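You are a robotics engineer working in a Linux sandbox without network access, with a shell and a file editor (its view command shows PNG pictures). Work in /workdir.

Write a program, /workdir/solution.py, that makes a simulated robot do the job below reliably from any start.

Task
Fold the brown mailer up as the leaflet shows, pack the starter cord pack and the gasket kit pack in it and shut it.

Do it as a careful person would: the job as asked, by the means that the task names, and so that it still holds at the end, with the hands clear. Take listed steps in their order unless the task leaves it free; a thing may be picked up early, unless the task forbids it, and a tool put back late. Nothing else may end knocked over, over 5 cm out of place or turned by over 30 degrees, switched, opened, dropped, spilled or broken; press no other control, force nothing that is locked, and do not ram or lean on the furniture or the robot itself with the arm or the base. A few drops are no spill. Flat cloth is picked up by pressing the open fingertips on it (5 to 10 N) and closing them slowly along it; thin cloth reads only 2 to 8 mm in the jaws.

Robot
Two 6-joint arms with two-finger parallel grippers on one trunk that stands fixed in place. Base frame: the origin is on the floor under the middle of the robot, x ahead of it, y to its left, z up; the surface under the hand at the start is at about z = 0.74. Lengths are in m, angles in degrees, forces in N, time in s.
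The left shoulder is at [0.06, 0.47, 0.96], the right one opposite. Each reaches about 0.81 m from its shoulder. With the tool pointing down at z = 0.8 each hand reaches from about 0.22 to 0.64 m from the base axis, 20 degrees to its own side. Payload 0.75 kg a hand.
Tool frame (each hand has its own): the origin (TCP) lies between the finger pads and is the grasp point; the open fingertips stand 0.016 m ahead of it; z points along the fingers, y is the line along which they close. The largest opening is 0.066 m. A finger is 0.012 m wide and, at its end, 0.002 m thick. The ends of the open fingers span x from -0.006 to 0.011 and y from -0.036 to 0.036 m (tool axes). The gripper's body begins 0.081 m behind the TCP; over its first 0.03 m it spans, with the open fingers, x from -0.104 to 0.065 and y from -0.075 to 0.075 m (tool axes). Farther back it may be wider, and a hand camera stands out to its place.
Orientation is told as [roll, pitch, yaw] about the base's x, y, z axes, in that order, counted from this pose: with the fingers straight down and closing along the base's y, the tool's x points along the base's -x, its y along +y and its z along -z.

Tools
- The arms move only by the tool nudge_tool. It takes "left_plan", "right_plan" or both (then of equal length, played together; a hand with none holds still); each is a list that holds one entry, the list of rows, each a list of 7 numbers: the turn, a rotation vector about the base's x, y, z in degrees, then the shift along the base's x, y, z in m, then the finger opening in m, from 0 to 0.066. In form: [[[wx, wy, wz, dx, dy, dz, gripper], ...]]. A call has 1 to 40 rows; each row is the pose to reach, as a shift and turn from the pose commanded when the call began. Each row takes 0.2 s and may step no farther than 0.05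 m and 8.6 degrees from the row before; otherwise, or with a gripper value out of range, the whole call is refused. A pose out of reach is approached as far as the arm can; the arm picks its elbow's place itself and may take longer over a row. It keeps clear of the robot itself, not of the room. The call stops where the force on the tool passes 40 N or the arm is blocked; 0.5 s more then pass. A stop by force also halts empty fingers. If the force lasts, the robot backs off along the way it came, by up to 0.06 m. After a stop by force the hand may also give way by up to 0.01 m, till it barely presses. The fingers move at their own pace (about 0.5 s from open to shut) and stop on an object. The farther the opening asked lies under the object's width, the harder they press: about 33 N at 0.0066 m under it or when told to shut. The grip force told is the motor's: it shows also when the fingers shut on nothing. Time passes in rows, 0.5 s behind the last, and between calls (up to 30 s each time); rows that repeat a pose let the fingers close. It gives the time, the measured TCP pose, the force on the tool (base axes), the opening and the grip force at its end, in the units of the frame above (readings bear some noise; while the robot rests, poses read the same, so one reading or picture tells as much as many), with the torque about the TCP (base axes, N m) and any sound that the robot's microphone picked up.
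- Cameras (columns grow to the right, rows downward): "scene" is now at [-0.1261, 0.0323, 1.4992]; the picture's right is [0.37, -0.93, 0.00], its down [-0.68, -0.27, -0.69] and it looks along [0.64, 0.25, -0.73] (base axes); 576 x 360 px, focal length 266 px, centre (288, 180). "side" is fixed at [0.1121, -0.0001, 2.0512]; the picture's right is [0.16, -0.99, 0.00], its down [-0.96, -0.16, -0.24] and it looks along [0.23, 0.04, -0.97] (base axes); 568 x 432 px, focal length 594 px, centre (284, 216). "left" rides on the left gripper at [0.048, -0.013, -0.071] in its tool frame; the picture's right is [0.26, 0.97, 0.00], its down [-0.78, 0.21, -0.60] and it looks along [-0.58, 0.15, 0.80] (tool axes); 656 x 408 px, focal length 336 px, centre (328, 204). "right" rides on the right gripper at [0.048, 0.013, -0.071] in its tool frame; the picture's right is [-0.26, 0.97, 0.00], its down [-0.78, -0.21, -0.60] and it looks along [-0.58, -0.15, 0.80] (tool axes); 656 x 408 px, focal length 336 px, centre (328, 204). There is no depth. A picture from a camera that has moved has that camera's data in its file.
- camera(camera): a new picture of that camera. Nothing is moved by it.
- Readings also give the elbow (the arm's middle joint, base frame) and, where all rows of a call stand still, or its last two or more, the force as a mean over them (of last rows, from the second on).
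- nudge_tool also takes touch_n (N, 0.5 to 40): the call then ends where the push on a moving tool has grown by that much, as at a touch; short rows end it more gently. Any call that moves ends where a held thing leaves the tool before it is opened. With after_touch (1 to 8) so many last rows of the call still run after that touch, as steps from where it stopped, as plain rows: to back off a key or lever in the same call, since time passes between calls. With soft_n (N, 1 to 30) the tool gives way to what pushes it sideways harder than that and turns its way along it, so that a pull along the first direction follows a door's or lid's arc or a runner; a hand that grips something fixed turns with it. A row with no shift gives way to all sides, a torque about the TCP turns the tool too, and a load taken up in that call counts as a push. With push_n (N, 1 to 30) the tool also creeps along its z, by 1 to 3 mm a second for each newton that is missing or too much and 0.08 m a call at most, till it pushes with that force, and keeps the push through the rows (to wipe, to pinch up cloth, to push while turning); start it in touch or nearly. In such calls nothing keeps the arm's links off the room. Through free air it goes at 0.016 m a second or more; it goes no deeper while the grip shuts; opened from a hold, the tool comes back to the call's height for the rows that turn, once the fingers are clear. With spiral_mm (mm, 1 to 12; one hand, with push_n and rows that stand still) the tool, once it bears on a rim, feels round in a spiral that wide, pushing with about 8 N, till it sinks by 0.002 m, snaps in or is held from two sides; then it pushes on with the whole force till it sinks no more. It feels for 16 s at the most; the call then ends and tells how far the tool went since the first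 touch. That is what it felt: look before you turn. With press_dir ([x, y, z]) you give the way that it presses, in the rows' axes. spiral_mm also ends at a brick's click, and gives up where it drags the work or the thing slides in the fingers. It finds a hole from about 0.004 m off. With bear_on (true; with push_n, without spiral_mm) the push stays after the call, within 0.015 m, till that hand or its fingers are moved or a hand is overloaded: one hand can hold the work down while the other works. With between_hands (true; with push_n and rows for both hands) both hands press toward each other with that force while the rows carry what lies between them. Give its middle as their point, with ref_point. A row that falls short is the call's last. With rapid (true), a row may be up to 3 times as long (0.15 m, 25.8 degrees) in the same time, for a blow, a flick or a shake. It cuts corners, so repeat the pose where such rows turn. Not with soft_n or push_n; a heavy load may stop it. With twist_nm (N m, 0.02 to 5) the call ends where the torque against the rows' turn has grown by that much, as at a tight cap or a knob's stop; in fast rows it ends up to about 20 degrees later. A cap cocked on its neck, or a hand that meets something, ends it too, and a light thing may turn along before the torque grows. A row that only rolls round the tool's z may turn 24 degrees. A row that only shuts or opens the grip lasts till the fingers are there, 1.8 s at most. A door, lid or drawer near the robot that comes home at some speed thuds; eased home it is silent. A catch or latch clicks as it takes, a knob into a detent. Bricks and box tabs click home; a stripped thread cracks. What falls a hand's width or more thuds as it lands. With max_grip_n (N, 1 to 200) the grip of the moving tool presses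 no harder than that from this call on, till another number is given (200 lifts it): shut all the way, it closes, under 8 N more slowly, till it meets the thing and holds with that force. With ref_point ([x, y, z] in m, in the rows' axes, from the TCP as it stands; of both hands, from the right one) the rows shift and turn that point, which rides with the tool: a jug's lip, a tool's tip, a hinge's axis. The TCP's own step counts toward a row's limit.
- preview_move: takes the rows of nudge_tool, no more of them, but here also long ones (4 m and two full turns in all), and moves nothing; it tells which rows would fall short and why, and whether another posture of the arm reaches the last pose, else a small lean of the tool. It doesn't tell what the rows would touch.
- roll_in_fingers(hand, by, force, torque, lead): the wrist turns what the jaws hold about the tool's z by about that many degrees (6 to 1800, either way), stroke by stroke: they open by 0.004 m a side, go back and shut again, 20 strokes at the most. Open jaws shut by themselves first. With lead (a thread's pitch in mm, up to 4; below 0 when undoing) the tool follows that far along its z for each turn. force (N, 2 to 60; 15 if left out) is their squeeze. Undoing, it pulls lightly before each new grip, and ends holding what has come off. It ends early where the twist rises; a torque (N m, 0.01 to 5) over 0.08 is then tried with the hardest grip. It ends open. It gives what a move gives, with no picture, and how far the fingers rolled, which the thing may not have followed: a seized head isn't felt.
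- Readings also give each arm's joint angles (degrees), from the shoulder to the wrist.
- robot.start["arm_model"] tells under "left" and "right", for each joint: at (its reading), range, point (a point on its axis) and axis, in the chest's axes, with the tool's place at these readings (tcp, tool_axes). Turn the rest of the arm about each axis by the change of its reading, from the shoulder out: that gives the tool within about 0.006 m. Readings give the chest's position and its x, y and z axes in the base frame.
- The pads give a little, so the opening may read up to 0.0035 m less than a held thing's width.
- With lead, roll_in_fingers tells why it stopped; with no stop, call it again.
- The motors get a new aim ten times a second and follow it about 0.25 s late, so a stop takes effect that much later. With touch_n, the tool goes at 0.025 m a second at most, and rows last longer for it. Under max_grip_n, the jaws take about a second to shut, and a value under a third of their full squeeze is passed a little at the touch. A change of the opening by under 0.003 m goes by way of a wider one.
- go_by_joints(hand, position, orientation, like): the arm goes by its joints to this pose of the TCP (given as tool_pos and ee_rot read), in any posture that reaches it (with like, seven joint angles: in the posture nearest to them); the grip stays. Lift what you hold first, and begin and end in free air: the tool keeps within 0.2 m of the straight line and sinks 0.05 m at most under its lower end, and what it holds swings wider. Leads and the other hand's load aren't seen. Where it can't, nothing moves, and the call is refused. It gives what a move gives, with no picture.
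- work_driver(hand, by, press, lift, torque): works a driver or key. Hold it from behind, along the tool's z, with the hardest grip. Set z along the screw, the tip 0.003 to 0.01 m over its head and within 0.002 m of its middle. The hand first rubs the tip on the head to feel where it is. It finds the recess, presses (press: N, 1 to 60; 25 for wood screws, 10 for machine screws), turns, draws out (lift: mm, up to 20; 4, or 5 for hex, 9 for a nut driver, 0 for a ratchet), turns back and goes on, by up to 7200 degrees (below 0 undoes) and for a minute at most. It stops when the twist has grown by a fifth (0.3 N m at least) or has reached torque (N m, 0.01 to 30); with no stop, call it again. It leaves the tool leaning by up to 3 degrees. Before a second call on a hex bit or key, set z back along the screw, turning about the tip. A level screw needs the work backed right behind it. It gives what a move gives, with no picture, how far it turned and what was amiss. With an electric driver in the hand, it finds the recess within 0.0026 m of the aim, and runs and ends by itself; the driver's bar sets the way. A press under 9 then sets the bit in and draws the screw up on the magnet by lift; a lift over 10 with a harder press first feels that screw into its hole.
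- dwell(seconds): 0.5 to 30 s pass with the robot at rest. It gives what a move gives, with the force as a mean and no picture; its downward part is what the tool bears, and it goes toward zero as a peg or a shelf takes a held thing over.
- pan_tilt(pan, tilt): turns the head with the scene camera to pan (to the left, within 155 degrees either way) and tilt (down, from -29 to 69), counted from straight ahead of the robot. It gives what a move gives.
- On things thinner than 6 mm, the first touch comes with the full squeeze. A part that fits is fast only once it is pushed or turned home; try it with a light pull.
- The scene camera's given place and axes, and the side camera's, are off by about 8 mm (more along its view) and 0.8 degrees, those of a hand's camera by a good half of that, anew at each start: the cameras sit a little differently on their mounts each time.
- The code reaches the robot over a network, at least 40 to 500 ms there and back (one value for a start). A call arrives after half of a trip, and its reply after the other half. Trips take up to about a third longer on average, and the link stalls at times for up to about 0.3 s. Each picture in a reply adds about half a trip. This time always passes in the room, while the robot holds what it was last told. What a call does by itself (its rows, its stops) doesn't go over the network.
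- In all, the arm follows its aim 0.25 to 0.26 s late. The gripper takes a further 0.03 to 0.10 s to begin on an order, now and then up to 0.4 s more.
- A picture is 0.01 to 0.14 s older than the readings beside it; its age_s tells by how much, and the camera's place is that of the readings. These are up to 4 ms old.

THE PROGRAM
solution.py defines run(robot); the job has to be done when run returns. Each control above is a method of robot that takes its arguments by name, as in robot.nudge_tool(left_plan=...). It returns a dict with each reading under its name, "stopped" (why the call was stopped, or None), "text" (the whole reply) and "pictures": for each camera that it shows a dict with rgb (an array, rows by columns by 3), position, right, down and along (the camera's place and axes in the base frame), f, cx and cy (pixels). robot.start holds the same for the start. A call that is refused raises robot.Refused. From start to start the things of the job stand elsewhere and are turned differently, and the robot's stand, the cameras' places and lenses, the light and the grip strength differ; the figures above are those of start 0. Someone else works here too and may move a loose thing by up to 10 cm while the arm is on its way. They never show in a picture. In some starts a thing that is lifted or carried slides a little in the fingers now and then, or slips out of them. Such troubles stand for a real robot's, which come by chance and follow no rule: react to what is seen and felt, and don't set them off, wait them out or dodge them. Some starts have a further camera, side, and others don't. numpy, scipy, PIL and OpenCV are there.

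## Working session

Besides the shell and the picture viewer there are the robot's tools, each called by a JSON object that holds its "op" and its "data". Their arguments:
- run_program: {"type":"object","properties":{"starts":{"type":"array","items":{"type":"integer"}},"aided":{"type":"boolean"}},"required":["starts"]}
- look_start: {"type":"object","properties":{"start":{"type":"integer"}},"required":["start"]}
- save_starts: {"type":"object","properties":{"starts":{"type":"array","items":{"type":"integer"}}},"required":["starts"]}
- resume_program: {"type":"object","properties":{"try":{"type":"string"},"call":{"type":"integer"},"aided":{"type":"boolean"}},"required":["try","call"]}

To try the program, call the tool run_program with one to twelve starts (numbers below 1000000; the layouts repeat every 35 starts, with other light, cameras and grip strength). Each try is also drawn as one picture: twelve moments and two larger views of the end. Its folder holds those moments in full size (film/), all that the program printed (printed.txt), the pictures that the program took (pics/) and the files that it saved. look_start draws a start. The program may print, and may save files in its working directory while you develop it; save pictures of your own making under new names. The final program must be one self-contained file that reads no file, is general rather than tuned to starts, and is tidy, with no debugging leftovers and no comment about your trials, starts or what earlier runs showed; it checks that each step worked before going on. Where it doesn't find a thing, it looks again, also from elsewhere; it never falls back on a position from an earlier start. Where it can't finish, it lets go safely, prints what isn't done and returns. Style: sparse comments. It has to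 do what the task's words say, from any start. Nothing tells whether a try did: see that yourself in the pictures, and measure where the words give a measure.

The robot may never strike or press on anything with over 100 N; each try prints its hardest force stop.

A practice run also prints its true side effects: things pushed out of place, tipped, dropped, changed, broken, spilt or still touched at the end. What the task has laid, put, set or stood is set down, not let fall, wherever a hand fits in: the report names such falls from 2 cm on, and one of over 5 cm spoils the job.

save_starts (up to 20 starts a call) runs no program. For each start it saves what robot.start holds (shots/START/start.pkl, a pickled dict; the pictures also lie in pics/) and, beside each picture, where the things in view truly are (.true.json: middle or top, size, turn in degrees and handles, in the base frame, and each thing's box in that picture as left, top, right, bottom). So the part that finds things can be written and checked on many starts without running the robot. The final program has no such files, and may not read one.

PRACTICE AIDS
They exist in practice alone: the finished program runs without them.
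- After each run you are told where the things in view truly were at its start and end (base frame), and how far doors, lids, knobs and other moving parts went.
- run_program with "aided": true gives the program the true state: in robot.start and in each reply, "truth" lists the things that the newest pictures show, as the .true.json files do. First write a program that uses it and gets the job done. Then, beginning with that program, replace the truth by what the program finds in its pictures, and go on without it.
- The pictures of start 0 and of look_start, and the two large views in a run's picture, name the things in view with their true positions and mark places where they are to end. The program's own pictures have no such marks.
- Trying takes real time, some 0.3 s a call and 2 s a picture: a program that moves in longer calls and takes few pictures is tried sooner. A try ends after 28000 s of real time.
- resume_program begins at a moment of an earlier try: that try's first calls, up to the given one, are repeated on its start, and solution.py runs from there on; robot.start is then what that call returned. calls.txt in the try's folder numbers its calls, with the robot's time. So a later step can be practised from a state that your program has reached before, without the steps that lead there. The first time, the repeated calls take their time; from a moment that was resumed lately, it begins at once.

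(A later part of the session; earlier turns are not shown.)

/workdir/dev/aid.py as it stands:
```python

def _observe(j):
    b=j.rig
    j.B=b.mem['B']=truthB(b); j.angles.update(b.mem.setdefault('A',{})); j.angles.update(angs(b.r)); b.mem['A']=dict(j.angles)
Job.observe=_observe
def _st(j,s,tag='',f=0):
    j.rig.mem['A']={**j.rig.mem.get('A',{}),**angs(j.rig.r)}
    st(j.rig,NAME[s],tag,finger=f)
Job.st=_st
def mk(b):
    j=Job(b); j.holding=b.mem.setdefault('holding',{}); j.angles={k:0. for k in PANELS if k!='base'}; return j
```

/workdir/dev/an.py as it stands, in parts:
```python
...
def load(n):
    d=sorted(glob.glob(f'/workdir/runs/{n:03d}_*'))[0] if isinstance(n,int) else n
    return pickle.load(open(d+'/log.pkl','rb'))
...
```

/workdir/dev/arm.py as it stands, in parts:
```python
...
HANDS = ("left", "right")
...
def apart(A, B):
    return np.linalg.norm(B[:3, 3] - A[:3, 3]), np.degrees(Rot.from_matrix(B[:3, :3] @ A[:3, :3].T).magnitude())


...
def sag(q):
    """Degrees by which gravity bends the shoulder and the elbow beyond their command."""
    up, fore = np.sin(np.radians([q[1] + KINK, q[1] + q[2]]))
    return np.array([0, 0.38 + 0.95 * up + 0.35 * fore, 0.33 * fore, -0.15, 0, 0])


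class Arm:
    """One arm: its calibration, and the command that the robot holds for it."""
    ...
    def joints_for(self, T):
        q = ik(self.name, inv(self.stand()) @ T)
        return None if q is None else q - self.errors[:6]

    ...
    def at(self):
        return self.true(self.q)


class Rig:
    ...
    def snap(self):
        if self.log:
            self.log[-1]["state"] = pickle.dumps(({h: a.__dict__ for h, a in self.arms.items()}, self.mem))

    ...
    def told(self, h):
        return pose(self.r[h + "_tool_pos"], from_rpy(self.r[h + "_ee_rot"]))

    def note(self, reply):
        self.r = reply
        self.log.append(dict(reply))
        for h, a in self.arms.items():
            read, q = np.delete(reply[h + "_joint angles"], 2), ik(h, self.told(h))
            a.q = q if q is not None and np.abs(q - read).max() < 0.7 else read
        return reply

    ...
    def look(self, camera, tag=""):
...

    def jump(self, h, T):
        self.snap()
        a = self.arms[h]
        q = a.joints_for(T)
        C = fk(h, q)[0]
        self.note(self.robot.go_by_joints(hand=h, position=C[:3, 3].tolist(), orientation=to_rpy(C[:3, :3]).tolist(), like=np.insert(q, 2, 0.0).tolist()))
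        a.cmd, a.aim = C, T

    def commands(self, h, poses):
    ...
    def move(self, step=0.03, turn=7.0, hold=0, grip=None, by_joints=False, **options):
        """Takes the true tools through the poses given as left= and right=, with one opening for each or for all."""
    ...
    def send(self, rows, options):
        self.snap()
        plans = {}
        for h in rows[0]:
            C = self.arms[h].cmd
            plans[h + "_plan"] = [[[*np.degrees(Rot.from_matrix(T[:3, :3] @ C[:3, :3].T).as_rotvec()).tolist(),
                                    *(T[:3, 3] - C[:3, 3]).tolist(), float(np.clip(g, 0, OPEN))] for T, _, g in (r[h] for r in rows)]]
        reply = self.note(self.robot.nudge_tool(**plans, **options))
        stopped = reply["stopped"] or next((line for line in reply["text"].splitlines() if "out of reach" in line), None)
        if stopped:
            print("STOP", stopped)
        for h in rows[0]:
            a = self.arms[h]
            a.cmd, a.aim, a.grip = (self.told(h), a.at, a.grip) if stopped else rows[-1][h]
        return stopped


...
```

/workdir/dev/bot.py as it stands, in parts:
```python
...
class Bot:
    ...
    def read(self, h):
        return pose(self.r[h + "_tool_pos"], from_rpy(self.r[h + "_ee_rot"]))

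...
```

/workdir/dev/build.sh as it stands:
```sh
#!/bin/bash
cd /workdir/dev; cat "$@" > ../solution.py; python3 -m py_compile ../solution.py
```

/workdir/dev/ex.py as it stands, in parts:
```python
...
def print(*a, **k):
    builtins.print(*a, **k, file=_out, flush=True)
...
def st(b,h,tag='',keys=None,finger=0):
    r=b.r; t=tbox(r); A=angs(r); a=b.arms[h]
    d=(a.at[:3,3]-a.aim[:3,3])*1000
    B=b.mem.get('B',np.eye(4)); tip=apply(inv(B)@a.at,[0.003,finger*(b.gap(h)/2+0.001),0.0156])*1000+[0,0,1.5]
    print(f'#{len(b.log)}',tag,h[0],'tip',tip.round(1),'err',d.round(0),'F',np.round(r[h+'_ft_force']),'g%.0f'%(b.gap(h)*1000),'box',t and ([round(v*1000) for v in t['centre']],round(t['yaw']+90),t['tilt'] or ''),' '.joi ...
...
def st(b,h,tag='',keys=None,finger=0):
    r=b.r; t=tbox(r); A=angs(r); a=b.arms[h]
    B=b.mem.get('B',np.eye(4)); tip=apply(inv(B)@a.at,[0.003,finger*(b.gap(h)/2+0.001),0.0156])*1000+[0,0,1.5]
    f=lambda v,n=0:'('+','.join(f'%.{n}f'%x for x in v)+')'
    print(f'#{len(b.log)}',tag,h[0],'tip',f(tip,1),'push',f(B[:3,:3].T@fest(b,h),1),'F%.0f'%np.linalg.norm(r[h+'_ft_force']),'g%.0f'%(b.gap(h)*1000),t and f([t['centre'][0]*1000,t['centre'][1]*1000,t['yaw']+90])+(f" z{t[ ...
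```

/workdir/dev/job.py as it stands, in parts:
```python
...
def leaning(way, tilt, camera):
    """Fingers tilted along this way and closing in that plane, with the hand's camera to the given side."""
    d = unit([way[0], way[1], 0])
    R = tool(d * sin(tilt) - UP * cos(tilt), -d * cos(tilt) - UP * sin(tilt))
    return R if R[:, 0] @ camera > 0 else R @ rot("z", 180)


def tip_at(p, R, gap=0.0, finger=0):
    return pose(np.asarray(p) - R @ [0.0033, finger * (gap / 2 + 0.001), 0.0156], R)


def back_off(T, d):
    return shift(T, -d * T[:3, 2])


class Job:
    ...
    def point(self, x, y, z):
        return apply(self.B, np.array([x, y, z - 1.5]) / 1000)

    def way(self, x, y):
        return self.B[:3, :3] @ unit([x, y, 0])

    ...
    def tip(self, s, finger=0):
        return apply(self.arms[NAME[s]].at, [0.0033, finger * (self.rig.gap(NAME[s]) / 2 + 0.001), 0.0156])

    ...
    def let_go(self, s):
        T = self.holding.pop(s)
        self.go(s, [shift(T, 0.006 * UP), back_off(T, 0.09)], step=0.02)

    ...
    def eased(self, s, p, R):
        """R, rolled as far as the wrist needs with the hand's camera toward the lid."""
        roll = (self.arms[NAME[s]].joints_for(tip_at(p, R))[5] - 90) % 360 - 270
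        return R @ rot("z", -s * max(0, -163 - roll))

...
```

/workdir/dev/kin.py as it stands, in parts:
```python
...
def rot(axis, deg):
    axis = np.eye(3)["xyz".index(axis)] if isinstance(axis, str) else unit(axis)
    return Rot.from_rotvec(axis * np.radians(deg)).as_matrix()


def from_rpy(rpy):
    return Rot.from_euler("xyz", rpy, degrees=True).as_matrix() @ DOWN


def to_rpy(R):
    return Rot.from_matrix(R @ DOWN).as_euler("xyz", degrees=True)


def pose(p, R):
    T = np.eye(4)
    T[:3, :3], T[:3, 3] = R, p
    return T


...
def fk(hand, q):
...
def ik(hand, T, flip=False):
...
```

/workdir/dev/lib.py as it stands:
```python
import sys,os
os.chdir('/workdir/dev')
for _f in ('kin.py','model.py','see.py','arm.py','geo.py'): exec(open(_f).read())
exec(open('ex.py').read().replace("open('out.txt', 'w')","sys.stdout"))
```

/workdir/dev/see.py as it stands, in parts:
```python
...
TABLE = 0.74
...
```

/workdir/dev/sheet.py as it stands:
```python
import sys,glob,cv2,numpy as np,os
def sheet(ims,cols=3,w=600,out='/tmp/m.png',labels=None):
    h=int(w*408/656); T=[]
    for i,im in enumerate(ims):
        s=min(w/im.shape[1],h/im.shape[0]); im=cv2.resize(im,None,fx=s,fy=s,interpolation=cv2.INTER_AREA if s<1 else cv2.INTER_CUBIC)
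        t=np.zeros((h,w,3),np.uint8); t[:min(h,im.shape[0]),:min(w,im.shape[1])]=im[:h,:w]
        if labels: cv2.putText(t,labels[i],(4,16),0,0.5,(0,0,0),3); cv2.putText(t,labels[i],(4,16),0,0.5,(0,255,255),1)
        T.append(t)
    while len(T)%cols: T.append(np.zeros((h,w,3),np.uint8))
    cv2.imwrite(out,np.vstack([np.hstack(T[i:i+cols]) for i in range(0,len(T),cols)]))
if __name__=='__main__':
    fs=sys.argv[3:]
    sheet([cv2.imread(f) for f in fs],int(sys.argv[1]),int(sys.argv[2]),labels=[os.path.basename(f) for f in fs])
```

{"op": "resume_program", "data": {"try": "050_start4", "call": 124, "aided": true}}

```text
start 4: the program ran to its end; ended at 507 s after 9 calls; force stops 0; side effects: mailer is still touched; mailer left side is still touched; mailer left inner is still touched; picture: runs/051_start4/film.png
truly, at the start (base frame, m): brown mailer middle [0.304, -0.021, 0.741], turned -88.0 degrees; starter cord pack middle [0.364, 0.355, 0.749], turned -8.0 degrees; brown mailer inside top [0.308, -0.021, 0.743], turned -88.0 degrees; gasket kit pack middle [0.498, -0.245, 0.749], turned 27.0 degrees; brown mailer left back ear middle [0.386, 0.097, 0.741], turned to 0.0 degrees (shut 90.0, open 0.0); brown mailer left inner wall middle [0.296, 0.173, 0.741], turned to 0.0 degrees (shut 90.0, open 0.0); brown mailer left wall top middle [0.297, 0.139, 0.741], turned to 0.0 degrees (shut 90.0, open 0.0); brown mailer left outer wall middle [0.299, 0.104, 0.741], turned to -0.0 degrees (shut 90.0, open 0.0); brown mailer left lid wing middle [0.474, 0.091, 0.741], turned to 0.0 degrees (shut 90.0, open 0.0); brown mailer right outer wall middle [0.309, -0.146, 0.741], turned to -0.0 degrees (shut 90.0, open 0.0); brown mailer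 right front ear middle [0.222, -0.14, 0.741], turned to -0.0 degrees (shut 90.0, open 0.0); brown mailer left front ear middle [0.213, 0.09, 0.741], turned to -0.0 degrees (shut 90.0, open 0.0); brown mailer front wall middle [0.217, -0.025, 0.741], turned to 0.0 degrees (shut 90.0, open 0.0); brown mailer back wall middle [0.392, -0.017, 0.741], turned to -0.0 degrees (shut 90.0, open 0.0); brown mailer right wall top middle [0.311, -0.181, 0.741], turned to 0.0 degrees (shut 90.0, open 0.0); brown mailer right back ear middle [0.396, -0.132, 0.741], turned to 0.0 degrees (shut 90.0, open 0.0)
truly, at the end (base frame, m): brown mailer middle [0.382, 0.004, 0.741], turned -90.0 degrees; starter cord pack middle [0.364, 0.355, 0.749], turned -8.0 degrees; brown mailer inside top [0.386, 0.004, 0.743], turned -90.0 degrees; gasket kit pack middle [0.498, -0.245, 0.749], turned 27.0 degrees; brown mailer left front ear middle [0.348, 0.094, 0.773], turned to 89.5 degrees (shut 90.0, open 0.0); brown mailer left inner wall middle [0.381, 0.088, 0.777], turned to 115.0 degrees (shut 90.0, open 0.0); brown mailer left outer wall middle [0.381, 0.097, 0.773], turned to 89.9 degrees (shut 90.0, open 0.0); brown mailer left wall top middle [0.381, 0.094, 0.806], turned to 58.5 degrees (shut 90.0, open 0.0); brown mailer left back ear middle [0.415, 0.094, 0.773], turned to 89.5 degrees (shut 90.0, open 0.0); brown mailer front wall middle [0.324, 0.003, 0.773], turned to 87.2 degrees (shut 90.0, open 0.0); brown mailer right front ear middle [0.35, -0.087, 0.773], turned to 88.4 degrees (shut 90.0, open 0.0); brown mailer right back ear middle [0.416, -0.087, 0.773], turned to 88.7 degrees (shut 90.0, open 0.0); brown mailer back wall middle [0.441, 0.004, 0.773], turned to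 85.9 degrees (shut 90.0, open 0.0); brown mailer right outer wall middle [0.383, -0.121, 0.742], turned to 0.3 degrees (shut 90.0, open 0.0); brown mailer left lid wing middle [0.446, 0.109, 0.859], turned to 0.1 degrees (shut 90.0, open 0.0); brown mailer right wall top middle [0.383, -0.156, 0.742], turned to 0.3 degrees (shut 90.0, open 0.0)
truly, parts that move: brown mailer left back ear turns from 90 (shut) to 0 (open) degrees: 0 at the start, 0 to 92.8 on the way, 89.5 at the end; brown mailer left inner wall turns from 90 (shut) to 0 (open) degrees: 0 at the start, 0 to 115 on the way, 115 at the end; brown mailer left wall top turns from 90 (shut) to 0 (open) degrees: 0 at the start, 0 to 98.6 on the way, 58.5 at the end; brown mailer left outer wall turns from 90 (shut) to 0 (open) degrees: -0 at the start, -0 to 90.3 on the way, 89.9 at the end; brown mailer left lid wing turns from 90 (shut) to 0 (open) degrees: 0 at the start, 0 to 0.1 on the way, 0.1 at the end; brown mailer right outer wall turns from 90 (shut) to 0 (open) degrees: -0 at the start, -0 to 0.4 on the way, 0.3 at the end; brown mailer right front ear turns from 90 (shut) to 0 (open) degrees: -0 at the start, -0 to 88.5 on the way, 88.4 at the end; brown mailer left front ear turns from 90 (shut) to 0 (open) degrees: -0 at the start, -0 to 91.6 on the way, 89.5 at the end
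```

```bash
cat $(ls -d /workdir/runs/* | tail -1)/out.txt; cd /workdir/dev; ls $(ls -d /workdir/runs/* | tail -1)/pics; python3 sheet.py 2 656 $(ls -d /workdir/runs/* | tail -1)/pics/*.png
```

```text
resumed 50 124 495.3 495.2
#126 start l tip (-11.3,93.6,27.7) push (3.5,-3.1,-13.0) F23 g22 (383,3,0) back=86 bearL=90 bearR=89 fearL=90 fearR=88 front=87 innerL=62 outerL=90 topL=98 
#127 0 0 l tip (-11.5,94.2,27.8) push (0.4,-1.0,-0.8) F8 g20 (383,3,0) back=86 bearL=89 bearR=89 fearL=89 fearR=88 front=87 innerL=72 outerL=89 topL=92 
#128 -5 0 l tip (-11.2,93.6,27.9) push (1.0,-3.3,-2.2) F3 g11 (383,3,0) back=86 bearL=90 bearR=89 fearL=90 fearR=88 front=87 innerL=106 outerL=90 topL=70 
#129 -10 0 l tip (-10.9,93.5,27.3) push (0.3,-2.8,-0.8) F10 g11 (383,3,0) back=86 bearL=90 bearR=89 fearL=90 fearR=88 front=87 innerL=109 outerL=90 topL=69 
#130 -15 0 l tip (-10.9,93.8,27.1) push (-0.2,-1.8,0.2) F13 g15 (383,3,0) back=86 bearL=90 bearR=89 fearL=90 fearR=88 front=87 innerL=115 outerL=90 topL=58 
#131 -15 0.004 l tip (-11.7,94.0,27.3) push (-2.3,0.9,6.1) F13 g14 (382,3,0) back=86 bearL=90 bearR=89 fearL=90 fearR=88 front=87 innerL=115 outerL=90 topL=58 
#132 -15 0.008 l tip (-12.6,94.3,27.2) push (-4.4,3.6,12.2) F17 g14 (382,4,0) back=86 bearL=90 bearR=89 fearL=90 fearR=88 front=87 innerL=115 outerL=90 topL=58 
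160_right.json
160_right.png
161_left.json
161_left.png
168_right.json
168_right.png
```

View /tmp/m.png

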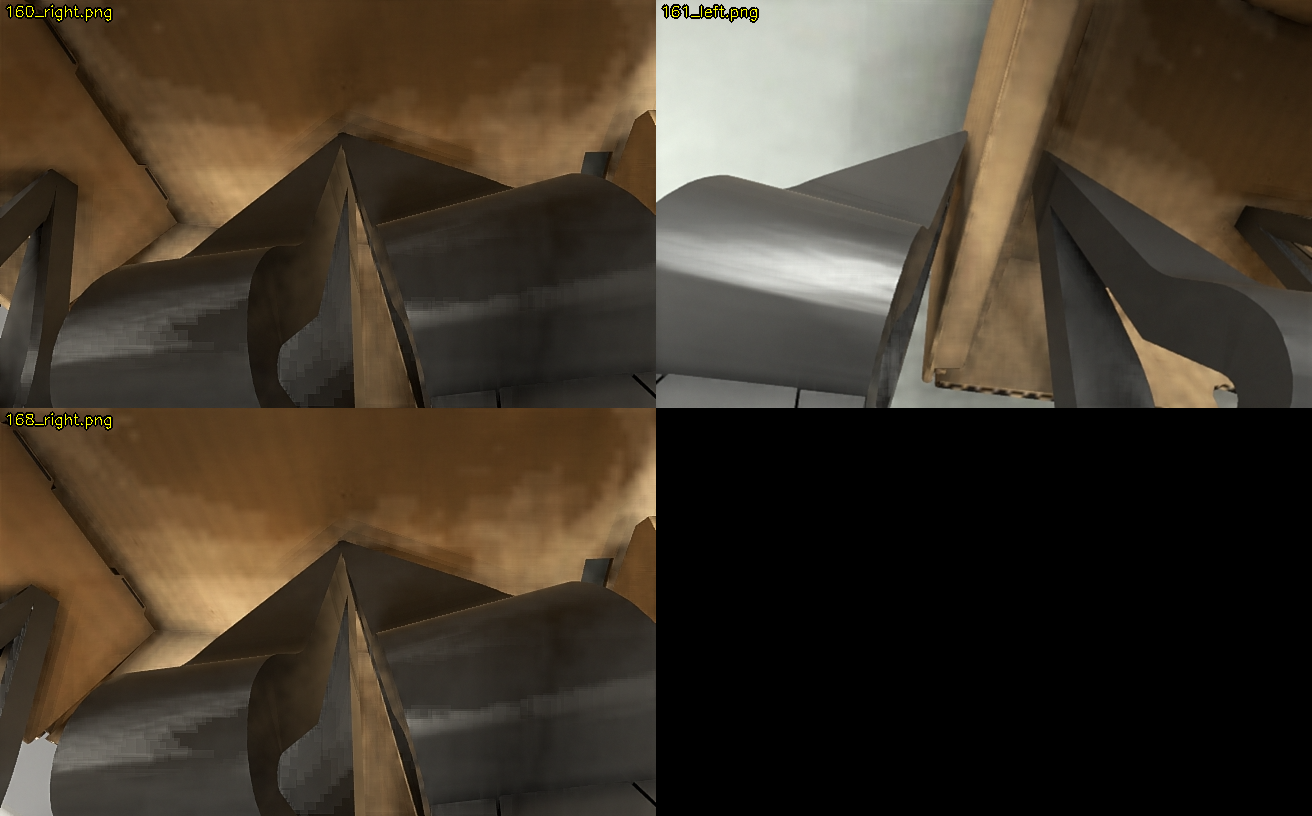

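```bash
cd /workdir/dev; cat > e25.py <<'E'
def go(b,robot):
    j=mk(b); j.observe(); s=1; arm=j.arms['left']; d=j.way(0,-s)
    def T(tilt,z,y=94.5):
        p=j.point(-10,y*s,z)
        R=j.eased(s,p,rot(j.way(0,-1),16)@leaning(d,tilt,j.way(1,0)))
        return p,R
    def P(tilt,z,gap,y=94.5):
        p,R=T(tilt,z,y); return tip_at(p,R,gap,-np.sign(R[:,1]@d))
    j.go(1,[P(3,18,.032),P(-3,8,.026)],[.032,.026],step=.005,hold=2); j.st(1,'down',-1)
    z=(j.tip(1,-1)[2]-TABLE)*1000
    j.go(1,[P(-3,z,.022),P(0,z,.016),P(4,z,.010)],[0,0,0],step=.003,turn=1.5,hold=2); j.st(1,'+4',-1)
    for t in (-3,4,-3):
        j.go(1,P(t,z,.010),turn=2,hold=2); j.st(1,f'{t}',-1); print(b.r['text'][-300:] if 'lick' in b.r['text'] else '')
    b.look('right')
    j.go(1,P(0,z,.03),.04,hold=3); j.st(1,'open',-1)
E
echo "50 123" > resume.txt; ./build.sh kin.py model.py see.py arm.py ex.py job.py aid.py e25.py
```

```text
(no output)
```

{"op": "resume_program", "data": {"try": "050_start4", "call": 123, "aided": true}}

```text
start 4: the program ran to its end; ended at 496 s after 1 calls; force stops 0; side effects: mailer is still touched; mailer left inner is still touched; picture: runs/052_start4/film.png
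truly, at the start (base frame, m): brown mailer middle [0.304, -0.021, 0.741], turned -88.0 degrees; starter cord pack middle [0.364, 0.355, 0.749], turned -8.0 degrees; brown mailer inside top [0.308, -0.021, 0.743], turned -88.0 degrees; gasket kit pack middle [0.498, -0.245, 0.749], turned 27.0 degrees; brown mailer left back ear middle [0.386, 0.097, 0.741], turned to 0.0 degrees (shut 90.0, open 0.0); brown mailer left inner wall middle [0.296, 0.173, 0.741], turned to 0.0 degrees (shut 90.0, open 0.0); brown mailer left wall top middle [0.297, 0.139, 0.741], turned to 0.0 degrees (shut 90.0, open 0.0); brown mailer left outer wall middle [0.299, 0.104, 0.741], turned to -0.0 degrees (shut 90.0, open 0.0); brown mailer left lid wing middle [0.474, 0.091, 0.741], turned to 0.0 degrees (shut 90.0, open 0.0); brown mailer right outer wall middle [0.309, -0.146, 0.741], turned to -0.0 degrees (shut 90.0, open 0.0); brown mailer right front ear middle [0.222, -0.14, 0.741], turned to -0.0 degrees (shut 90.0, open 0.0); brown mailer left front ear middle [0.213, 0.09, 0.741], turned to -0.0 degrees (shut 90.0, open 0.0); brown mailer front wall middle [0.217, -0.025, 0.741], turned to 0.0 degrees (shut 90.0, open 0.0); brown mailer back wall middle [0.392, -0.017, 0.741], turned to -0.0 degrees (shut 90.0, open 0.0); brown mailer right wall top middle [0.311, -0.181, 0.741], turned to 0.0 degrees (shut 90.0, open 0.0); brown mailer right back ear middle [0.396, -0.132, 0.741], turned to 0.0 degrees (shut 90.0, open 0.0)
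truly, at the end (base frame, m): brown mailer middle [0.384, 0.002, 0.741], turned -91.0 degrees; starter cord pack middle [0.364, 0.355, 0.749], turned -8.0 degrees; brown mailer inside top [0.388, 0.002, 0.743], turned -91.0 degrees; gasket kit pack middle [0.498, -0.245, 0.749], turned 27.0 degrees; brown mailer left inner wall middle [0.385, 0.081, 0.776], turned to 78.6 degrees (shut 90.0, open 0.0); brown mailer left front ear middle [0.352, 0.093, 0.773], turned to 89.4 degrees (shut 90.0, open 0.0); brown mailer left outer wall middle [0.385, 0.096, 0.773], turned to 88.8 degrees (shut 90.0, open 0.0); brown mailer left wall top middle [0.385, 0.093, 0.805], turned to 84.6 degrees (shut 90.0, open 0.0); brown mailer left back ear middle [0.419, 0.092, 0.773], turned to 89.4 degrees (shut 90.0, open 0.0); brown mailer front wall middle [0.326, 0.003, 0.773], turned to 87.2 degrees (shut 90.0, open 0.0); brown mailer right front ear middle [0.351, -0.088, 0.773], turned to 88.5 degrees (shut 90.0, open 0.0); brown mailer right back ear middle [0.417, -0.089, 0.773], turned to 88.7 degrees (shut 90.0, open 0.0); brown mailer back wall middle [0.443, 0.002, 0.773], turned to 85.9 degrees (shut 90.0, open 0.0); brown mailer right outer wall middle [0.383, -0.123, 0.742], turned to 0.6 degrees (shut 90.0, open 0.0); brown mailer left lid wing middle [0.45, 0.107, 0.859], turned to 0.1 degrees (shut 90.0, open 0.0); brown mailer right wall top middle [0.383, -0.158, 0.742], turned to 0.3 degrees (shut 90.0, open 0.0)
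truly, parts that move: brown mailer left back ear turns from 90 (shut) to 0 (open) degrees: 0 at the start, 0 to 92.8 on the way, 89.4 at the end; brown mailer left inner wall turns from 90 (shut) to 0 (open) degrees: 0 at the start, 0 to 78.6 on the way, 78.6 at the end; brown mailer left wall top turns from 90 (shut) to 0 (open) degrees: 0 at the start, 0 to 98.6 on the way, 84.6 at the end; brown mailer left outer wall turns from 90 (shut) to 0 (open) degrees: -0 at the start, -0 to 90.3 on the way, 88.8 at the end; brown mailer left lid wing turns from 90 (shut) to 0 (open) degrees: 0 at the start, 0 to 0.1 on the way, 0.1 at the end; brown mailer right outer wall turns from 90 (shut) to 0 (open) degrees: -0 at the start, -0 to 0.6 on the way, 0.6 at the end; brown mailer right front ear turns from 90 (shut) to 0 (open) degrees: -0 at the start, -0 to 88.5 on the way, 88.5 at the end; brown mailer left front ear turns from 90 (shut) to 0 (open) degrees: -0 at the start, -0 to 91.6 on the way, 89.4 at the end
```

```bash
cat $(ls -d /workdir/runs/* | tail -1)/out.txt
```

```text
resumed 50 123 492.9 492.9
STOP stopped in row 7 (left hand): the held thing left the tool; the commanded pose is now the measured one
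ne 839, in go
    j.go(1,[P(3,18,.032),P(-3,8,.026)],[.032,.026],step=.005,hold=2); j.st(1,'down',-1)
    ~~~~^^^^^^^^^^^^^^^^^^^^^^^^^^^^^^^^^^^^^^^^^^^^^^^^^^^^^^^^^^^^
  File "solution.py", line 607, in go
    raise Failed(f"the {h} hand was stopped")
<run_path>.Failed: the left hand was stopped
```

```bash
cd /workdir/dev; python3 - <<'E'
a=open('arm.py').read()
a=a.replace('''        for h in rows[0]:
            a = self.arms[h]
            a.cmd, a.aim, a.grip = (self.told(h), a.at, a.grip) if stopped else rows[-1][h]
        return stopped
''','''        for h in rows[0]:
            a = self.arms[h]
            a.cmd, a.aim, a.grip = (self.told(h), a.at, a.grip) if stopped else rows[-1][h]
        if stopped:
            for h, a in self.arms.items():
                a.cmd = self.told(h)
        return stopped
''')
open('arm.py','w').write(a)
E
cat > e25.py <<'E'
def go(b,robot):
    j=mk(b); j.observe(); s=1; arm=j.arms['left']; d=j.way(0,-s); S='L'
    def T(tilt,z,y=94.5):
        p=j.point(-10,y*s,z)
        R=j.eased(s,p,rot(j.way(0,-1),16)@leaning(d,tilt,j.way(1,0)))
        return p,R
    def P(tilt,z,gap,y=94.5):
        p,R=T(tilt,z,y); return tip_at(p,R,gap,-np.sign(R[:,1]@d))
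    def mv(*a,**k):
        try: j.go(*a,**k)
        except Failed:
            j.st(1,'stopped',-1); j.st(-1,'holder'); b.move(right=j.arms['right'].aim); j.st(-1,'holder'); j.go(*a,**k)
    print(b.r['left_grasp_force'])
    mv(1,[P(3,18,.032),P(-3,9,.026)],[.032,.026],step=.005,hold=2); j.st(1,'down',-1)
    z=(j.tip(1,-1)[2]-TABLE)*1000
    mv(1,[P(-3,z,.022),P(0,z,.016),P(4,z,.010)],[0,0,0],step=.003,turn=1.5,hold=2); j.st(1,'+4',-1)
    for t in (-3,4,-3):
        mv(1,P(t,z,.010),turn=2,hold=2); j.st(1,f'{t}',-1); print(b.r['text'][-300:] if 'lick' in b.r['text'] else '')
    b.look('right')
    j.go(1,P(0,z,.03),.04,hold=3); j.st(1,'open',-1)
    j.go(1,back_off(arm.aim,.08)); j.st(1,'off',-1); j.let_go(-1); j.st(-1,'off')
    for h in HANDS: print(h,(j.arms[h].at[:3,3]-j.arms[h].aim[:3,3]).round(4),apart(j.arms[h].at,j.arms[h].aim))
E
echo "50 123" > resume.txt; ./build.sh kin.py model.py see.py arm.py ex.py job.py aid.py e25.py
```

```text
(no output)
```

{"op": "resume_program", "data": {"try": "050_start4", "call": 123, "aided": true}}

```text
start 4: the program ran to its end; ended at 514 s after 11 calls; force stops 0; side effects: none; picture: runs/053_start4/film.png
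truly, at the start (base frame, m): brown mailer middle [0.304, -0.021, 0.741], turned -88.0 degrees; starter cord pack middle [0.364, 0.355, 0.749], turned -8.0 degrees; brown mailer inside top [0.308, -0.021, 0.743], turned -88.0 degrees; gasket kit pack middle [0.498, -0.245, 0.749], turned 27.0 degrees; brown mailer left back ear middle [0.386, 0.097, 0.741], turned to 0.0 degrees (shut 90.0, open 0.0); brown mailer left inner wall middle [0.296, 0.173, 0.741], turned to 0.0 degrees (shut 90.0, open 0.0); brown mailer left wall top middle [0.297, 0.139, 0.741], turned to 0.0 degrees (shut 90.0, open 0.0); brown mailer left outer wall middle [0.299, 0.104, 0.741], turned to -0.0 degrees (shut 90.0, open 0.0); brown mailer left lid wing middle [0.474, 0.091, 0.741], turned to 0.0 degrees (shut 90.0, open 0.0); brown mailer right outer wall middle [0.309, -0.146, 0.741], turned to -0.0 degrees (shut 90.0, open 0.0); brown mailer right front ear middle [0.222, -0.14, 0.741], turned to -0.0 degrees (shut 90.0, open 0.0); brown mailer left front ear middle [0.213, 0.09, 0.741], turned to -0.0 degrees (shut 90.0, open 0.0); brown mailer front wall middle [0.217, -0.025, 0.741], turned to 0.0 degrees (shut 90.0, open 0.0); brown mailer back wall middle [0.392, -0.017, 0.741], turned to -0.0 degrees (shut 90.0, open 0.0); brown mailer right wall top middle [0.311, -0.181, 0.741], turned to 0.0 degrees (shut 90.0, open 0.0); brown mailer right back ear middle [0.396, -0.132, 0.741], turned to 0.0 degrees (shut 90.0, open 0.0)
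truly, at the end (base frame, m): brown mailer middle [0.382, 0.003, 0.741], turned -89.0 degrees; starter cord pack middle [0.364, 0.355, 0.749], turned -8.0 degrees; brown mailer inside top [0.386, 0.003, 0.743], turned -89.0 degrees; gasket kit pack middle [0.498, -0.245, 0.749], turned 27.0 degrees; brown mailer left inner wall middle [0.381, 0.104, 0.804], turned to 64.1 degrees (shut 90.0, open 0.0); brown mailer right front ear middle [0.35, -0.088, 0.773], turned to 88.4 degrees (shut 90.0, open 0.0); brown mailer left front ear middle [0.348, 0.093, 0.773], turned to 89.3 degrees (shut 90.0, open 0.0); brown mailer right lid wing middle [0.449, -0.101, 0.859], turned to 0.9 degrees (shut 90.0, open 0.0); brown mailer left wall top middle [0.381, 0.135, 0.794], turned to 51.8 degrees (shut 90.0, open 0.0); brown mailer right back ear middle [0.417, -0.087, 0.774], turned to 88.7 degrees (shut 90.0, open 0.0); brown mailer lid middle [0.448, 0.004, 0.859], turned to 0.2 degrees (shut 90.0, open 0.0); brown mailer left outer wall middle [0.381, 0.116, 0.766], turned to 51.5 degrees (shut 90.0, open 0.0); brown mailer left lid wing middle [0.447, 0.109, 0.859], turned to 0.1 degrees (shut 90.0, open 0.0); brown mailer front wall middle [0.324, 0.003, 0.773], turned to 86.7 degrees (shut 90.0, open 0.0); brown mailer left back ear middle [0.415, 0.095, 0.774], turned to 87.6 degrees (shut 90.0, open 0.0); brown mailer back wall middle [0.441, 0.004, 0.773], turned to 85.3 degrees (shut 90.0, open 0.0)
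truly, parts that move: brown mailer left back ear turns from 90 (shut) to 0 (open) degrees: 0 at the start, 0 to 89.9 on the way, 87.6 at the end; brown mailer left inner wall turns from 90 (shut) to 0 (open) degrees: 0 at the start, 0 to 111.7 on the way, 64.1 at the end; brown mailer left wall top turns from 90 (shut) to 0 (open) degrees: 0 at the start, 0 to 98.6 on the way, 51.8 at the end; brown mailer left outer wall turns from 90 (shut) to 0 (open) degrees: -0 at the start, -0 to 90.3 on the way, 51.5 at the end; brown mailer left lid wing turns from 90 (shut) to 0 (open) degrees: 0 at the start, 0 to 0.1 on the way, 0.1 at the end; brown mailer right outer wall turns from 90 (shut) to 0 (open) degrees: -0 at the start, -0 to 1.3 on the way, 0.6 at the end; brown mailer right front ear turns from 90 (shut) to 0 (open) degrees: -0 at the start, -0 to 88.5 on the way, 88.4 at the end; brown mailer left front ear turns from 90 (shut) to 0 (open) degrees: -0 at the start, -0 to 90.2 on the way, 89.3 at the end
```

```bash
cat $(ls -d /workdir/runs/* | tail -1)/out.txt
```

```text
resumed 50 123 492.9 492.9
1.0
STOP stopped in row 7 (left hand): the held thing left the tool; the commanded pose is now the measured one
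#124 stopped l tip (-7.4,94.5,17.3) push (0.0,0.0,0.0) F3 g26 (384,2,0) back=86 bearL=89 bearR=89 fearL=89 fearR=88 front=87 innerL=80 outerL=89 topL=84 
#124 holder r tip (-14.2,-28.5,2.8) push (1.9,5.9,-17.8) F9 g0 (384,2,0) back=86 bearL=89 bearR=89 fearL=89 fearR=88 front=87 innerL=80 outerL=89 topL=84 
#125 holder r tip (-14.3,-28.3,2.6) push (1.9,5.6,-17.4) F15 g0 (384,2,0) back=86 bearL=89 bearR=89 fearL=89 fearR=88 front=87 innerL=80 outerL=89 topL=84 
#126 down l tip (-6.1,93.4,20.9) push (2.3,-3.4,-12.9) F28 g26 (385,2,-1) back=85 bearL=89 bearR=89 fearL=89 fearR=88 front=87 innerL=75 outerL=89 topL=87 
#127 +4 l tip (-10.2,91.5,21.4) push (-0.5,1.4,0.7) F20 g9 (383,2,0) back=85 bearL=90 bearR=89 fearL=90 fearR=88 front=87 innerL=112 outerL=90 topL=68 
#128 -3 l tip (-11.1,92.0,25.0) push (2.1,-0.9,-5.1) F18 g8 (383,3,1) z743 t1 back=85 bearL=90 bearR=89 fearL=90 fearR=88 front=87 innerL=110 outerL=90 outerR=1 topL=70 

#129 4 l tip (-11.2,92.0,21.8) push (0.7,0.5,-0.8) F19 g9 (383,3,1) back=85 bearL=90 bearR=89 fearL=90 fearR=88 front=87 innerL=111 outerL=90 outerR=1 topL=69 

#130 -3 l tip (-12.1,92.1,26.3) push (3.4,-1.8,-7.3) F16 g8 (382,3,1) z743 t1 back=85 bearL=90 bearR=89 fearL=90 fearR=88 front=87 innerL=111 outerL=90 outerR=1 topL=70 

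#132 open l tip (-9.1,93.9,28.0) push (1.4,0.1,-6.7) F4 g40 (382,3,1) back=85 bearR=89 fearL=89 fearR=88 front=87 innerL=79 outerL=88 outerR=1 topL=65 
#133 off l tip (-30.6,94.7,103.2) push (-0.0,1.0,-4.1) F6 g39 (382,3,1) back=85 bearR=89 fearL=89 fearR=88 front=87 innerL=64 outerL=52 topL=52 
#134 off r tip (-9.8,-54.2,95.8) push (0.6,1.0,-7.2) F14 g0 (382,3,1) back=85 bearR=89 fearL=89 fearR=88 front=87 innerL=64 outerL=52 topL=52 wingR=1 
left [ 0.0012 -0.0047  0.0069] (np.float64(0.008445125435094685), np.float64(1.0797750588174009))
right [0.0033 0.0041 0.0104] (np.float64(0.011681435220774593), np.float64(1.2163101356592634))
```

```bash
cd /workdir/dev; cat > t35.py <<'E'
from lib import *
import pickle,glob
L=pickle.load(open('/workdir/runs/053_start4/lite.pkl','rb'))
print(L[123]['text'])
for h in HANDS:
    r=L[123]; T=pose(r[h+'_tool_pos'],from_rpy(r[h+'_ee_rot'])); q=ik(h,T)
    print(h,'sag mm',((fk(h,q-sag(q))[0]-T)[:3,3]*1000).round(1), apart(fk(h,q-sag(q))[0],T)[1])
    st_=pickle.loads(L[122]['state'])[0][h]
    print('   cmd before - told',((st_['cmd']-T)[:3,3]*1000).round(1))
    # final joint errors
    A=pickle.loads(L[-1]['state'])[0][h]; a=Arm(h); a.__dict__.update(A)
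    print('   q err',(a.q-a.joints_for(a.aim)).round(2),'sag',sag(a.q).round(2))
E
python3 t35.py
```

```text
time: 495.4
left_tool_pos: [0.3708, 0.0958, 0.7703]
left_ee_rot: [-2.4, 13.1, -176.6]
left_ft_force: [-0.8, 2.3, 1.9]
left_mean force: [-13.01, 21.81, 12.81]
left_ft_torque: [-0.75, 0.01, -0.19]
left_finger_gap: 0.0261
left_grasp_force: 0.5
left_joint angles: [55.4, 39.2, 0.0, 90.0, -17.1, 47.2, -109.7]
left_elbow: [0.1966, 0.2738, 1.1552]
right_tool_pos: [0.3683, -0.029, 0.7651]
right_ee_rot: [-25.8, -4.0, 173.5]
right_ft_force: [-4.0, -7.5, 3.4]
right_mean force: [-0.24, -2.77, 19.69]
right_ft_torque: [0.58, -0.03, -0.07]
right_finger_gap: 0.0001
right_grasp_force: 22.6
right_joint angles: [48.6, 42.1, 0.0, 89.3, 33.0, 33.4, -149.4]
right_elbow: [0.2206, -0.286, 1.1454]
left joints allow a turn about the tool's z of: [60.0, -280.0]
chest position: [-0.0002, 0.0001, 0.9601]
chest axes: [[1.0, 0.0, 0.0002], [0.0, 1.0, 0.0], [-0.0002, 0.0, 1.0]]
head pan, tilt: [0.1, 54.9]
stopped in row 7 (left hand): the held thing left the tool; the commanded pose is now the measured one
left sag mm [ 3.1 -5.2 12.8] 1.6459389215933113
   cmd before - told [-0.  -7.1 16.7]
   q err [-0.02 -0.42 -0.77  0.61  0.16 -0.3 ] sag [ 0.    1.27  0.29 -0.15  0.    0.  ]
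right sag mm [ 4.   4.9 14.6] 1.6588533915957675
   cmd before - told [-10.1  -6.6 -19. ]
   q err [ 0.08 -0.76 -0.75 -0.29  0.17  0.57] sag [ 0.    1.27  0.28 -0.15  0.    0.  ]
```

```bash
cd /workdir/dev; python3 - <<'E'
a=open('arm.py').read()
a=a.replace('''        for h in rows[0]:
            a = self.arms[h]
            a.cmd, a.aim, a.grip = (self.told(h), a.at, a.grip) if stopped else rows[-1][h]
        if stopped:
            for h, a in self.arms.items():
                a.cmd = self.told(h)
        return stopped
''','''        for h, a in self.arms.items():
            if h in rows[0]:
                a.cmd, a.aim, a.grip = (fk(h, a.q - sag(a.q))[0], a.at, rows[-1][h][2]) if stopped else rows[-1][h]
        if stopped:
            for h, a in self.arms.items():
                self.command(h, a.cmd)
        return stopped
''')
a=a.replace('''    def jump(self, h, T):
        self.snap()
        a = self.arms[h]
        q = a.joints_for(T)
        C = fk(h, q)[0]
        self.note(self.robot.go_by_joints(hand=h, position=C[:3, 3].tolist(), orientation=to_rpy(C[:3, :3]).tolist(), like=np.insert(q, 2, 0.0).tolist()))
        a.cmd, a.aim = C, T
''','''    def command(self, h, C):
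        self.snap()
        self.note(self.robot.go_by_joints(hand=h, position=C[:3, 3].tolist(), orientation=to_rpy(C[:3, :3]).tolist(), like=np.insert(ik(h, C), 2, 0.0).tolist()))
        self.arms[h].cmd = C

    def jump(self, h, T):
        a = self.arms[h]
        self.command(h, fk(h, a.joints_for(T))[0])
        a.aim = T
''')
open('arm.py','w').write(a)
E
cat > e25.py <<'E'
def go(b,robot):
    j=mk(b); j.observe(); s=1; arm=j.arms['left']; d=j.way(0,-s); S='L'
    def T(tilt,z,y=94.5):
        p=j.point(-10,y*s,z)
        R=j.eased(s,p,rot(j.way(0,-1),16)@leaning(d,tilt,j.way(1,0)))
        return p,R
    def P(tilt,z,gap,y=94.5):
        p,R=T(tilt,z,y); return tip_at(p,R,gap,-np.sign(R[:,1]@d))
    def mv(*a,**k):
        try: j.go(*a,**k)
        except Failed:
            j.st(1,'stopped',-1); j.st(-1,'holder'); print(b.r['time'],b.r['text'][-100:])
        if 'lick' in b.r['text']: print(b.r['text'][-300:])
    mv(1,[P(3,18,.032),P(-3,9,.026)],[.032,.026],step=.005,hold=2); j.st(1,'down',-1)
    z=(j.tip(1,-1)[2]-TABLE)*1000
    mv(1,[P(-3,z,.022),P(0,z,.016),P(4,z,.010)],[0,0,0],step=.003,turn=1.5,hold=2); j.st(1,'+4',-1)
    mv(1,P(0,z,.010),turn=2,hold=2); j.st(1,'0',-1)
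    for f in (20,12,8):
        mv(1,P(0,z-3,.010),0,hold=5,max_grip_n=f); j.st(1,f'grip {f}',-1); print(b.r['left_grasp_force'])
    mv(1,P(0,z-12,.010),0,hold=5); j.st(1,f'down',-1)
    b.look('right')
    mv(1,P(0,z,.03),.04,hold=3,max_grip_n=200); j.st(1,'open',-1)
    j.go(1,back_off(arm.aim,.08)); j.st(1,'off',-1); j.let_go(-1); j.st(-1,'off')
    for h in HANDS: print(h,(j.arms[h].at[:3,3]-j.arms[h].aim[:3,3]).round(4),apart(j.arms[h].at,j.arms[h].aim))
E
echo "50 123" > resume.txt; ./build.sh kin.py model.py see.py arm.py ex.py job.py aid.py e25.py
```

```text
(no output)
```

{"op": "resume_program", "data": {"try": "050_start4", "call": 123, "aided": true}}

```text
start 4: the program ran to its end; ended at 513 s after 11 calls; force stops 0; side effects: none; picture: runs/054_start4/film.png
truly, at the start (base frame, m): brown mailer middle [0.304, -0.021, 0.741], turned -88.0 degrees; starter cord pack middle [0.364, 0.355, 0.749], turned -8.0 degrees; brown mailer inside top [0.308, -0.021, 0.743], turned -88.0 degrees; gasket kit pack middle [0.498, -0.245, 0.749], turned 27.0 degrees; brown mailer left back ear middle [0.386, 0.097, 0.741], turned to 0.0 degrees (shut 90.0, open 0.0); brown mailer left inner wall middle [0.296, 0.173, 0.741], turned to 0.0 degrees (shut 90.0, open 0.0); brown mailer left wall top middle [0.297, 0.139, 0.741], turned to 0.0 degrees (shut 90.0, open 0.0); brown mailer left outer wall middle [0.299, 0.104, 0.741], turned to -0.0 degrees (shut 90.0, open 0.0); brown mailer left lid wing middle [0.474, 0.091, 0.741], turned to 0.0 degrees (shut 90.0, open 0.0); brown mailer right outer wall middle [0.309, -0.146, 0.741], turned to -0.0 degrees (shut 90.0, open 0.0); brown mailer right front ear middle [0.222, -0.14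, 0.741], turned to -0.0 degrees (shut 90.0, open 0.0); brown mailer left front ear middle [0.213, 0.09, 0.741], turned to -0.0 degrees (shut 90.0, open 0.0); brown mailer front wall middle [0.217, -0.025, 0.741], turned to 0.0 degrees (shut 90.0, open 0.0); brown mailer back wall middle [0.392, -0.017, 0.741], turned to -0.0 degrees (shut 90.0, open 0.0); brown mailer right wall top middle [0.311, -0.181, 0.741], turned to 0.0 degrees (shut 90.0, open 0.0); brown mailer right back ear middle [0.396, -0.132, 0.741], turned to 0.0 degrees (shut 90.0, open 0.0)
truly, at the end (base frame, m): brown mailer middle [0.383, 0.004, 0.741], turned -90.0 degrees; starter cord pack middle [0.364, 0.355, 0.749], turned -8.0 degrees; brown mailer inside top [0.387, 0.004, 0.743], turned -90.0 degrees; gasket kit pack middle [0.498, -0.245, 0.749], turned 27.0 degrees; brown mailer left wall top middle [0.383, 0.094, 0.805], turned to 80.1 degrees (shut 90.0, open 0.0); brown mailer right front ear middle [0.351, -0.087, 0.773], turned to 88.4 degrees (shut 90.0, open 0.0); brown mailer left front ear middle [0.349, 0.094, 0.773], turned to 89.5 degrees (shut 90.0, open 0.0); brown mailer left inner wall middle [0.383, 0.09, 0.775], turned to 99.1 degrees (shut 90.0, open 0.0); brown mailer left outer wall middle [0.382, 0.097, 0.773], turned to 89.6 degrees (shut 90.0, open 0.0); brown mailer right back ear middle [0.417, -0.086, 0.773], turned to 88.7 degrees (shut 90.0, open 0.0); brown mailer right lid wing middle [0.448, -0.101, 0.86], turned to 0.9 degrees (shut 90.0, open 0.0); brown mailer front wall middle [0.325, 0.003, 0.773], turned to 87.0 degrees (shut 90.0, open 0.0); brown mailer lid middle [0.448, 0.004, 0.859], turned to 0.2 degrees (shut 90.0, open 0.0); brown mailer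 left lid wing middle [0.447, 0.109, 0.859], turned to 0.1 degrees (shut 90.0, open 0.0); brown mailer right outer wall middle [0.384, -0.121, 0.742], turned to 0.6 degrees (shut 90.0, open 0.0); brown mailer back wall middle [0.442, 0.004, 0.773], turned to 85.8 degrees (shut 90.0, open 0.0)
truly, parts that move: brown mailer left back ear turns from 90 (shut) to 0 (open) degrees: 0 at the start, 0 to 89.9 on the way, 89.5 at the end; brown mailer left inner wall turns from 90 (shut) to 0 (open) degrees: 0 at the start, 0 to 111.3 on the way, 99.1 at the end; brown mailer left wall top turns from 90 (shut) to 0 (open) degrees: 0 at the start, 0 to 98.6 on the way, 80.1 at the end; brown mailer left outer wall turns from 90 (shut) to 0 (open) degrees: -0 at the start, -0 to 90.3 on the way, 89.6 at the end; brown mailer left lid wing turns from 90 (shut) to 0 (open) degrees: 0 at the start, 0 to 0.1 on the way, 0.1 at the end; brown mailer right outer wall turns from 90 (shut) to 0 (open) degrees: -0 at the start, -0 to 0.8 on the way, 0.6 at the end; brown mailer right front ear turns from 90 (shut) to 0 (open) degrees: -0 at the start, -0 to 88.5 on the way, 88.4 at the end; brown mailer left front ear turns from 90 (shut) to 0 (open) degrees: -0 at the start, -0 to 90.2 on the way, 89.5 at the end
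```

```bash
cat $(ls -d /workdir/runs/* | tail -1)/out.txt
```

```text
resumed 50 123 492.9 492.9
#124 down l tip (-7.9,93.6,17.0) push (1.8,-2.3,-9.0) F28 g26 (383,3,0) back=86 bearL=89 bearR=89 fearL=89 fearR=88 front=87 innerL=64 outerL=89 topL=97 
#125 +4 l tip (-8.9,92.3,17.6) push (-1.1,0.9,0.6) F20 g9 (383,3,0) back=86 bearL=90 bearR=89 fearL=90 fearR=88 front=87 innerL=111 outerL=90 outerR=1 topL=69 
#126 0 l tip (-11.7,93.4,18.0) push (1.4,-0.5,-1.9) F12 g8 (382,4,1) back=86 bearL=90 bearR=89 fearL=90 fearR=88 front=87 innerL=108 outerL=90 outerR=1 topL=72 
#127 grip 20 l tip (-10.6,92.5,18.0) push (1.9,-1.2,-5.1) F14 g8 (382,3,1) back=86 bearL=90 bearR=89 fearL=90 fearR=88 front=87 innerL=108 outerL=90 topL=72 
21.8
#128 grip 12 l tip (-10.5,92.7,17.9) push (1.8,-1.2,-5.0) F14 g8 (382,3,1) back=86 bearL=90 bearR=89 fearL=90 fearR=88 front=87 innerL=108 outerL=90 topL=72 
22.2
#129 grip 8 l tip (-10.4,92.6,17.9) push (1.8,-1.2,-4.9) F13 g8 (382,3,1) back=86 bearL=90 bearR=89 fearL=90 fearR=88 front=87 innerL=108 outerL=90 topL=72 
22.0
8, 42.1, 0.0, 89.3, 32.9, 33.3, -149.6]
right_elbow: [0.221, -0.2865, 1.144]
left joints allow a turn about the tool's z of: [60.0, -280.0]
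chest position: [-0.0004, 0.0001, 0.9601]
chest axes: [[1.0, 0.0, 0.0004], [0.0, 1.0, 0.0], [-0.0004, 0.0, 1.0]]
head pan, tilt: [0.1, 54.9]
heard: click, click
#130 down l tip (-7.5,92.5,12.4) push (1.6,-2.1,-8.4) F11 g9 (383,3,0) back=86 bearL=90 bearR=89 fearL=90 fearR=88 front=87 innerL=100 outerL=90 topL=80 ['heard: click, click']
#132 open l tip (-12.9,101.6,15.0) push (1.2,-0.9,0.6) F10 g40 (383,3,0) back=86 bearR=89 fearL=90 fearR=88 front=87 innerL=99 outerL=90 topL=80 
#133 off l tip (-33.9,101.3,93.2) push (1.0,-1.1,-0.4) F14 g40 (383,3,0) back=86 bearR=89 fearL=90 fearR=88 front=87 innerL=99 outerL=90 topL=80 
#134 off r tip (-14.4,-58.1,84.6) push (0.2,-0.7,0.6) F14 g0 (383,4,0) back=86 bearR=89 fearL=90 fearR=88 front=87 innerL=99 outerL=90 topL=80 wingR=1 
left [-0.0022  0.0025 -0.0005] (np.float64(0.0033603965793673213), np.float64(0.6344632183230388))
right [-0.0011  0.0006 -0.0006] (np.float64(0.00139679012313528), np.float64(0.49334865359992075))
```

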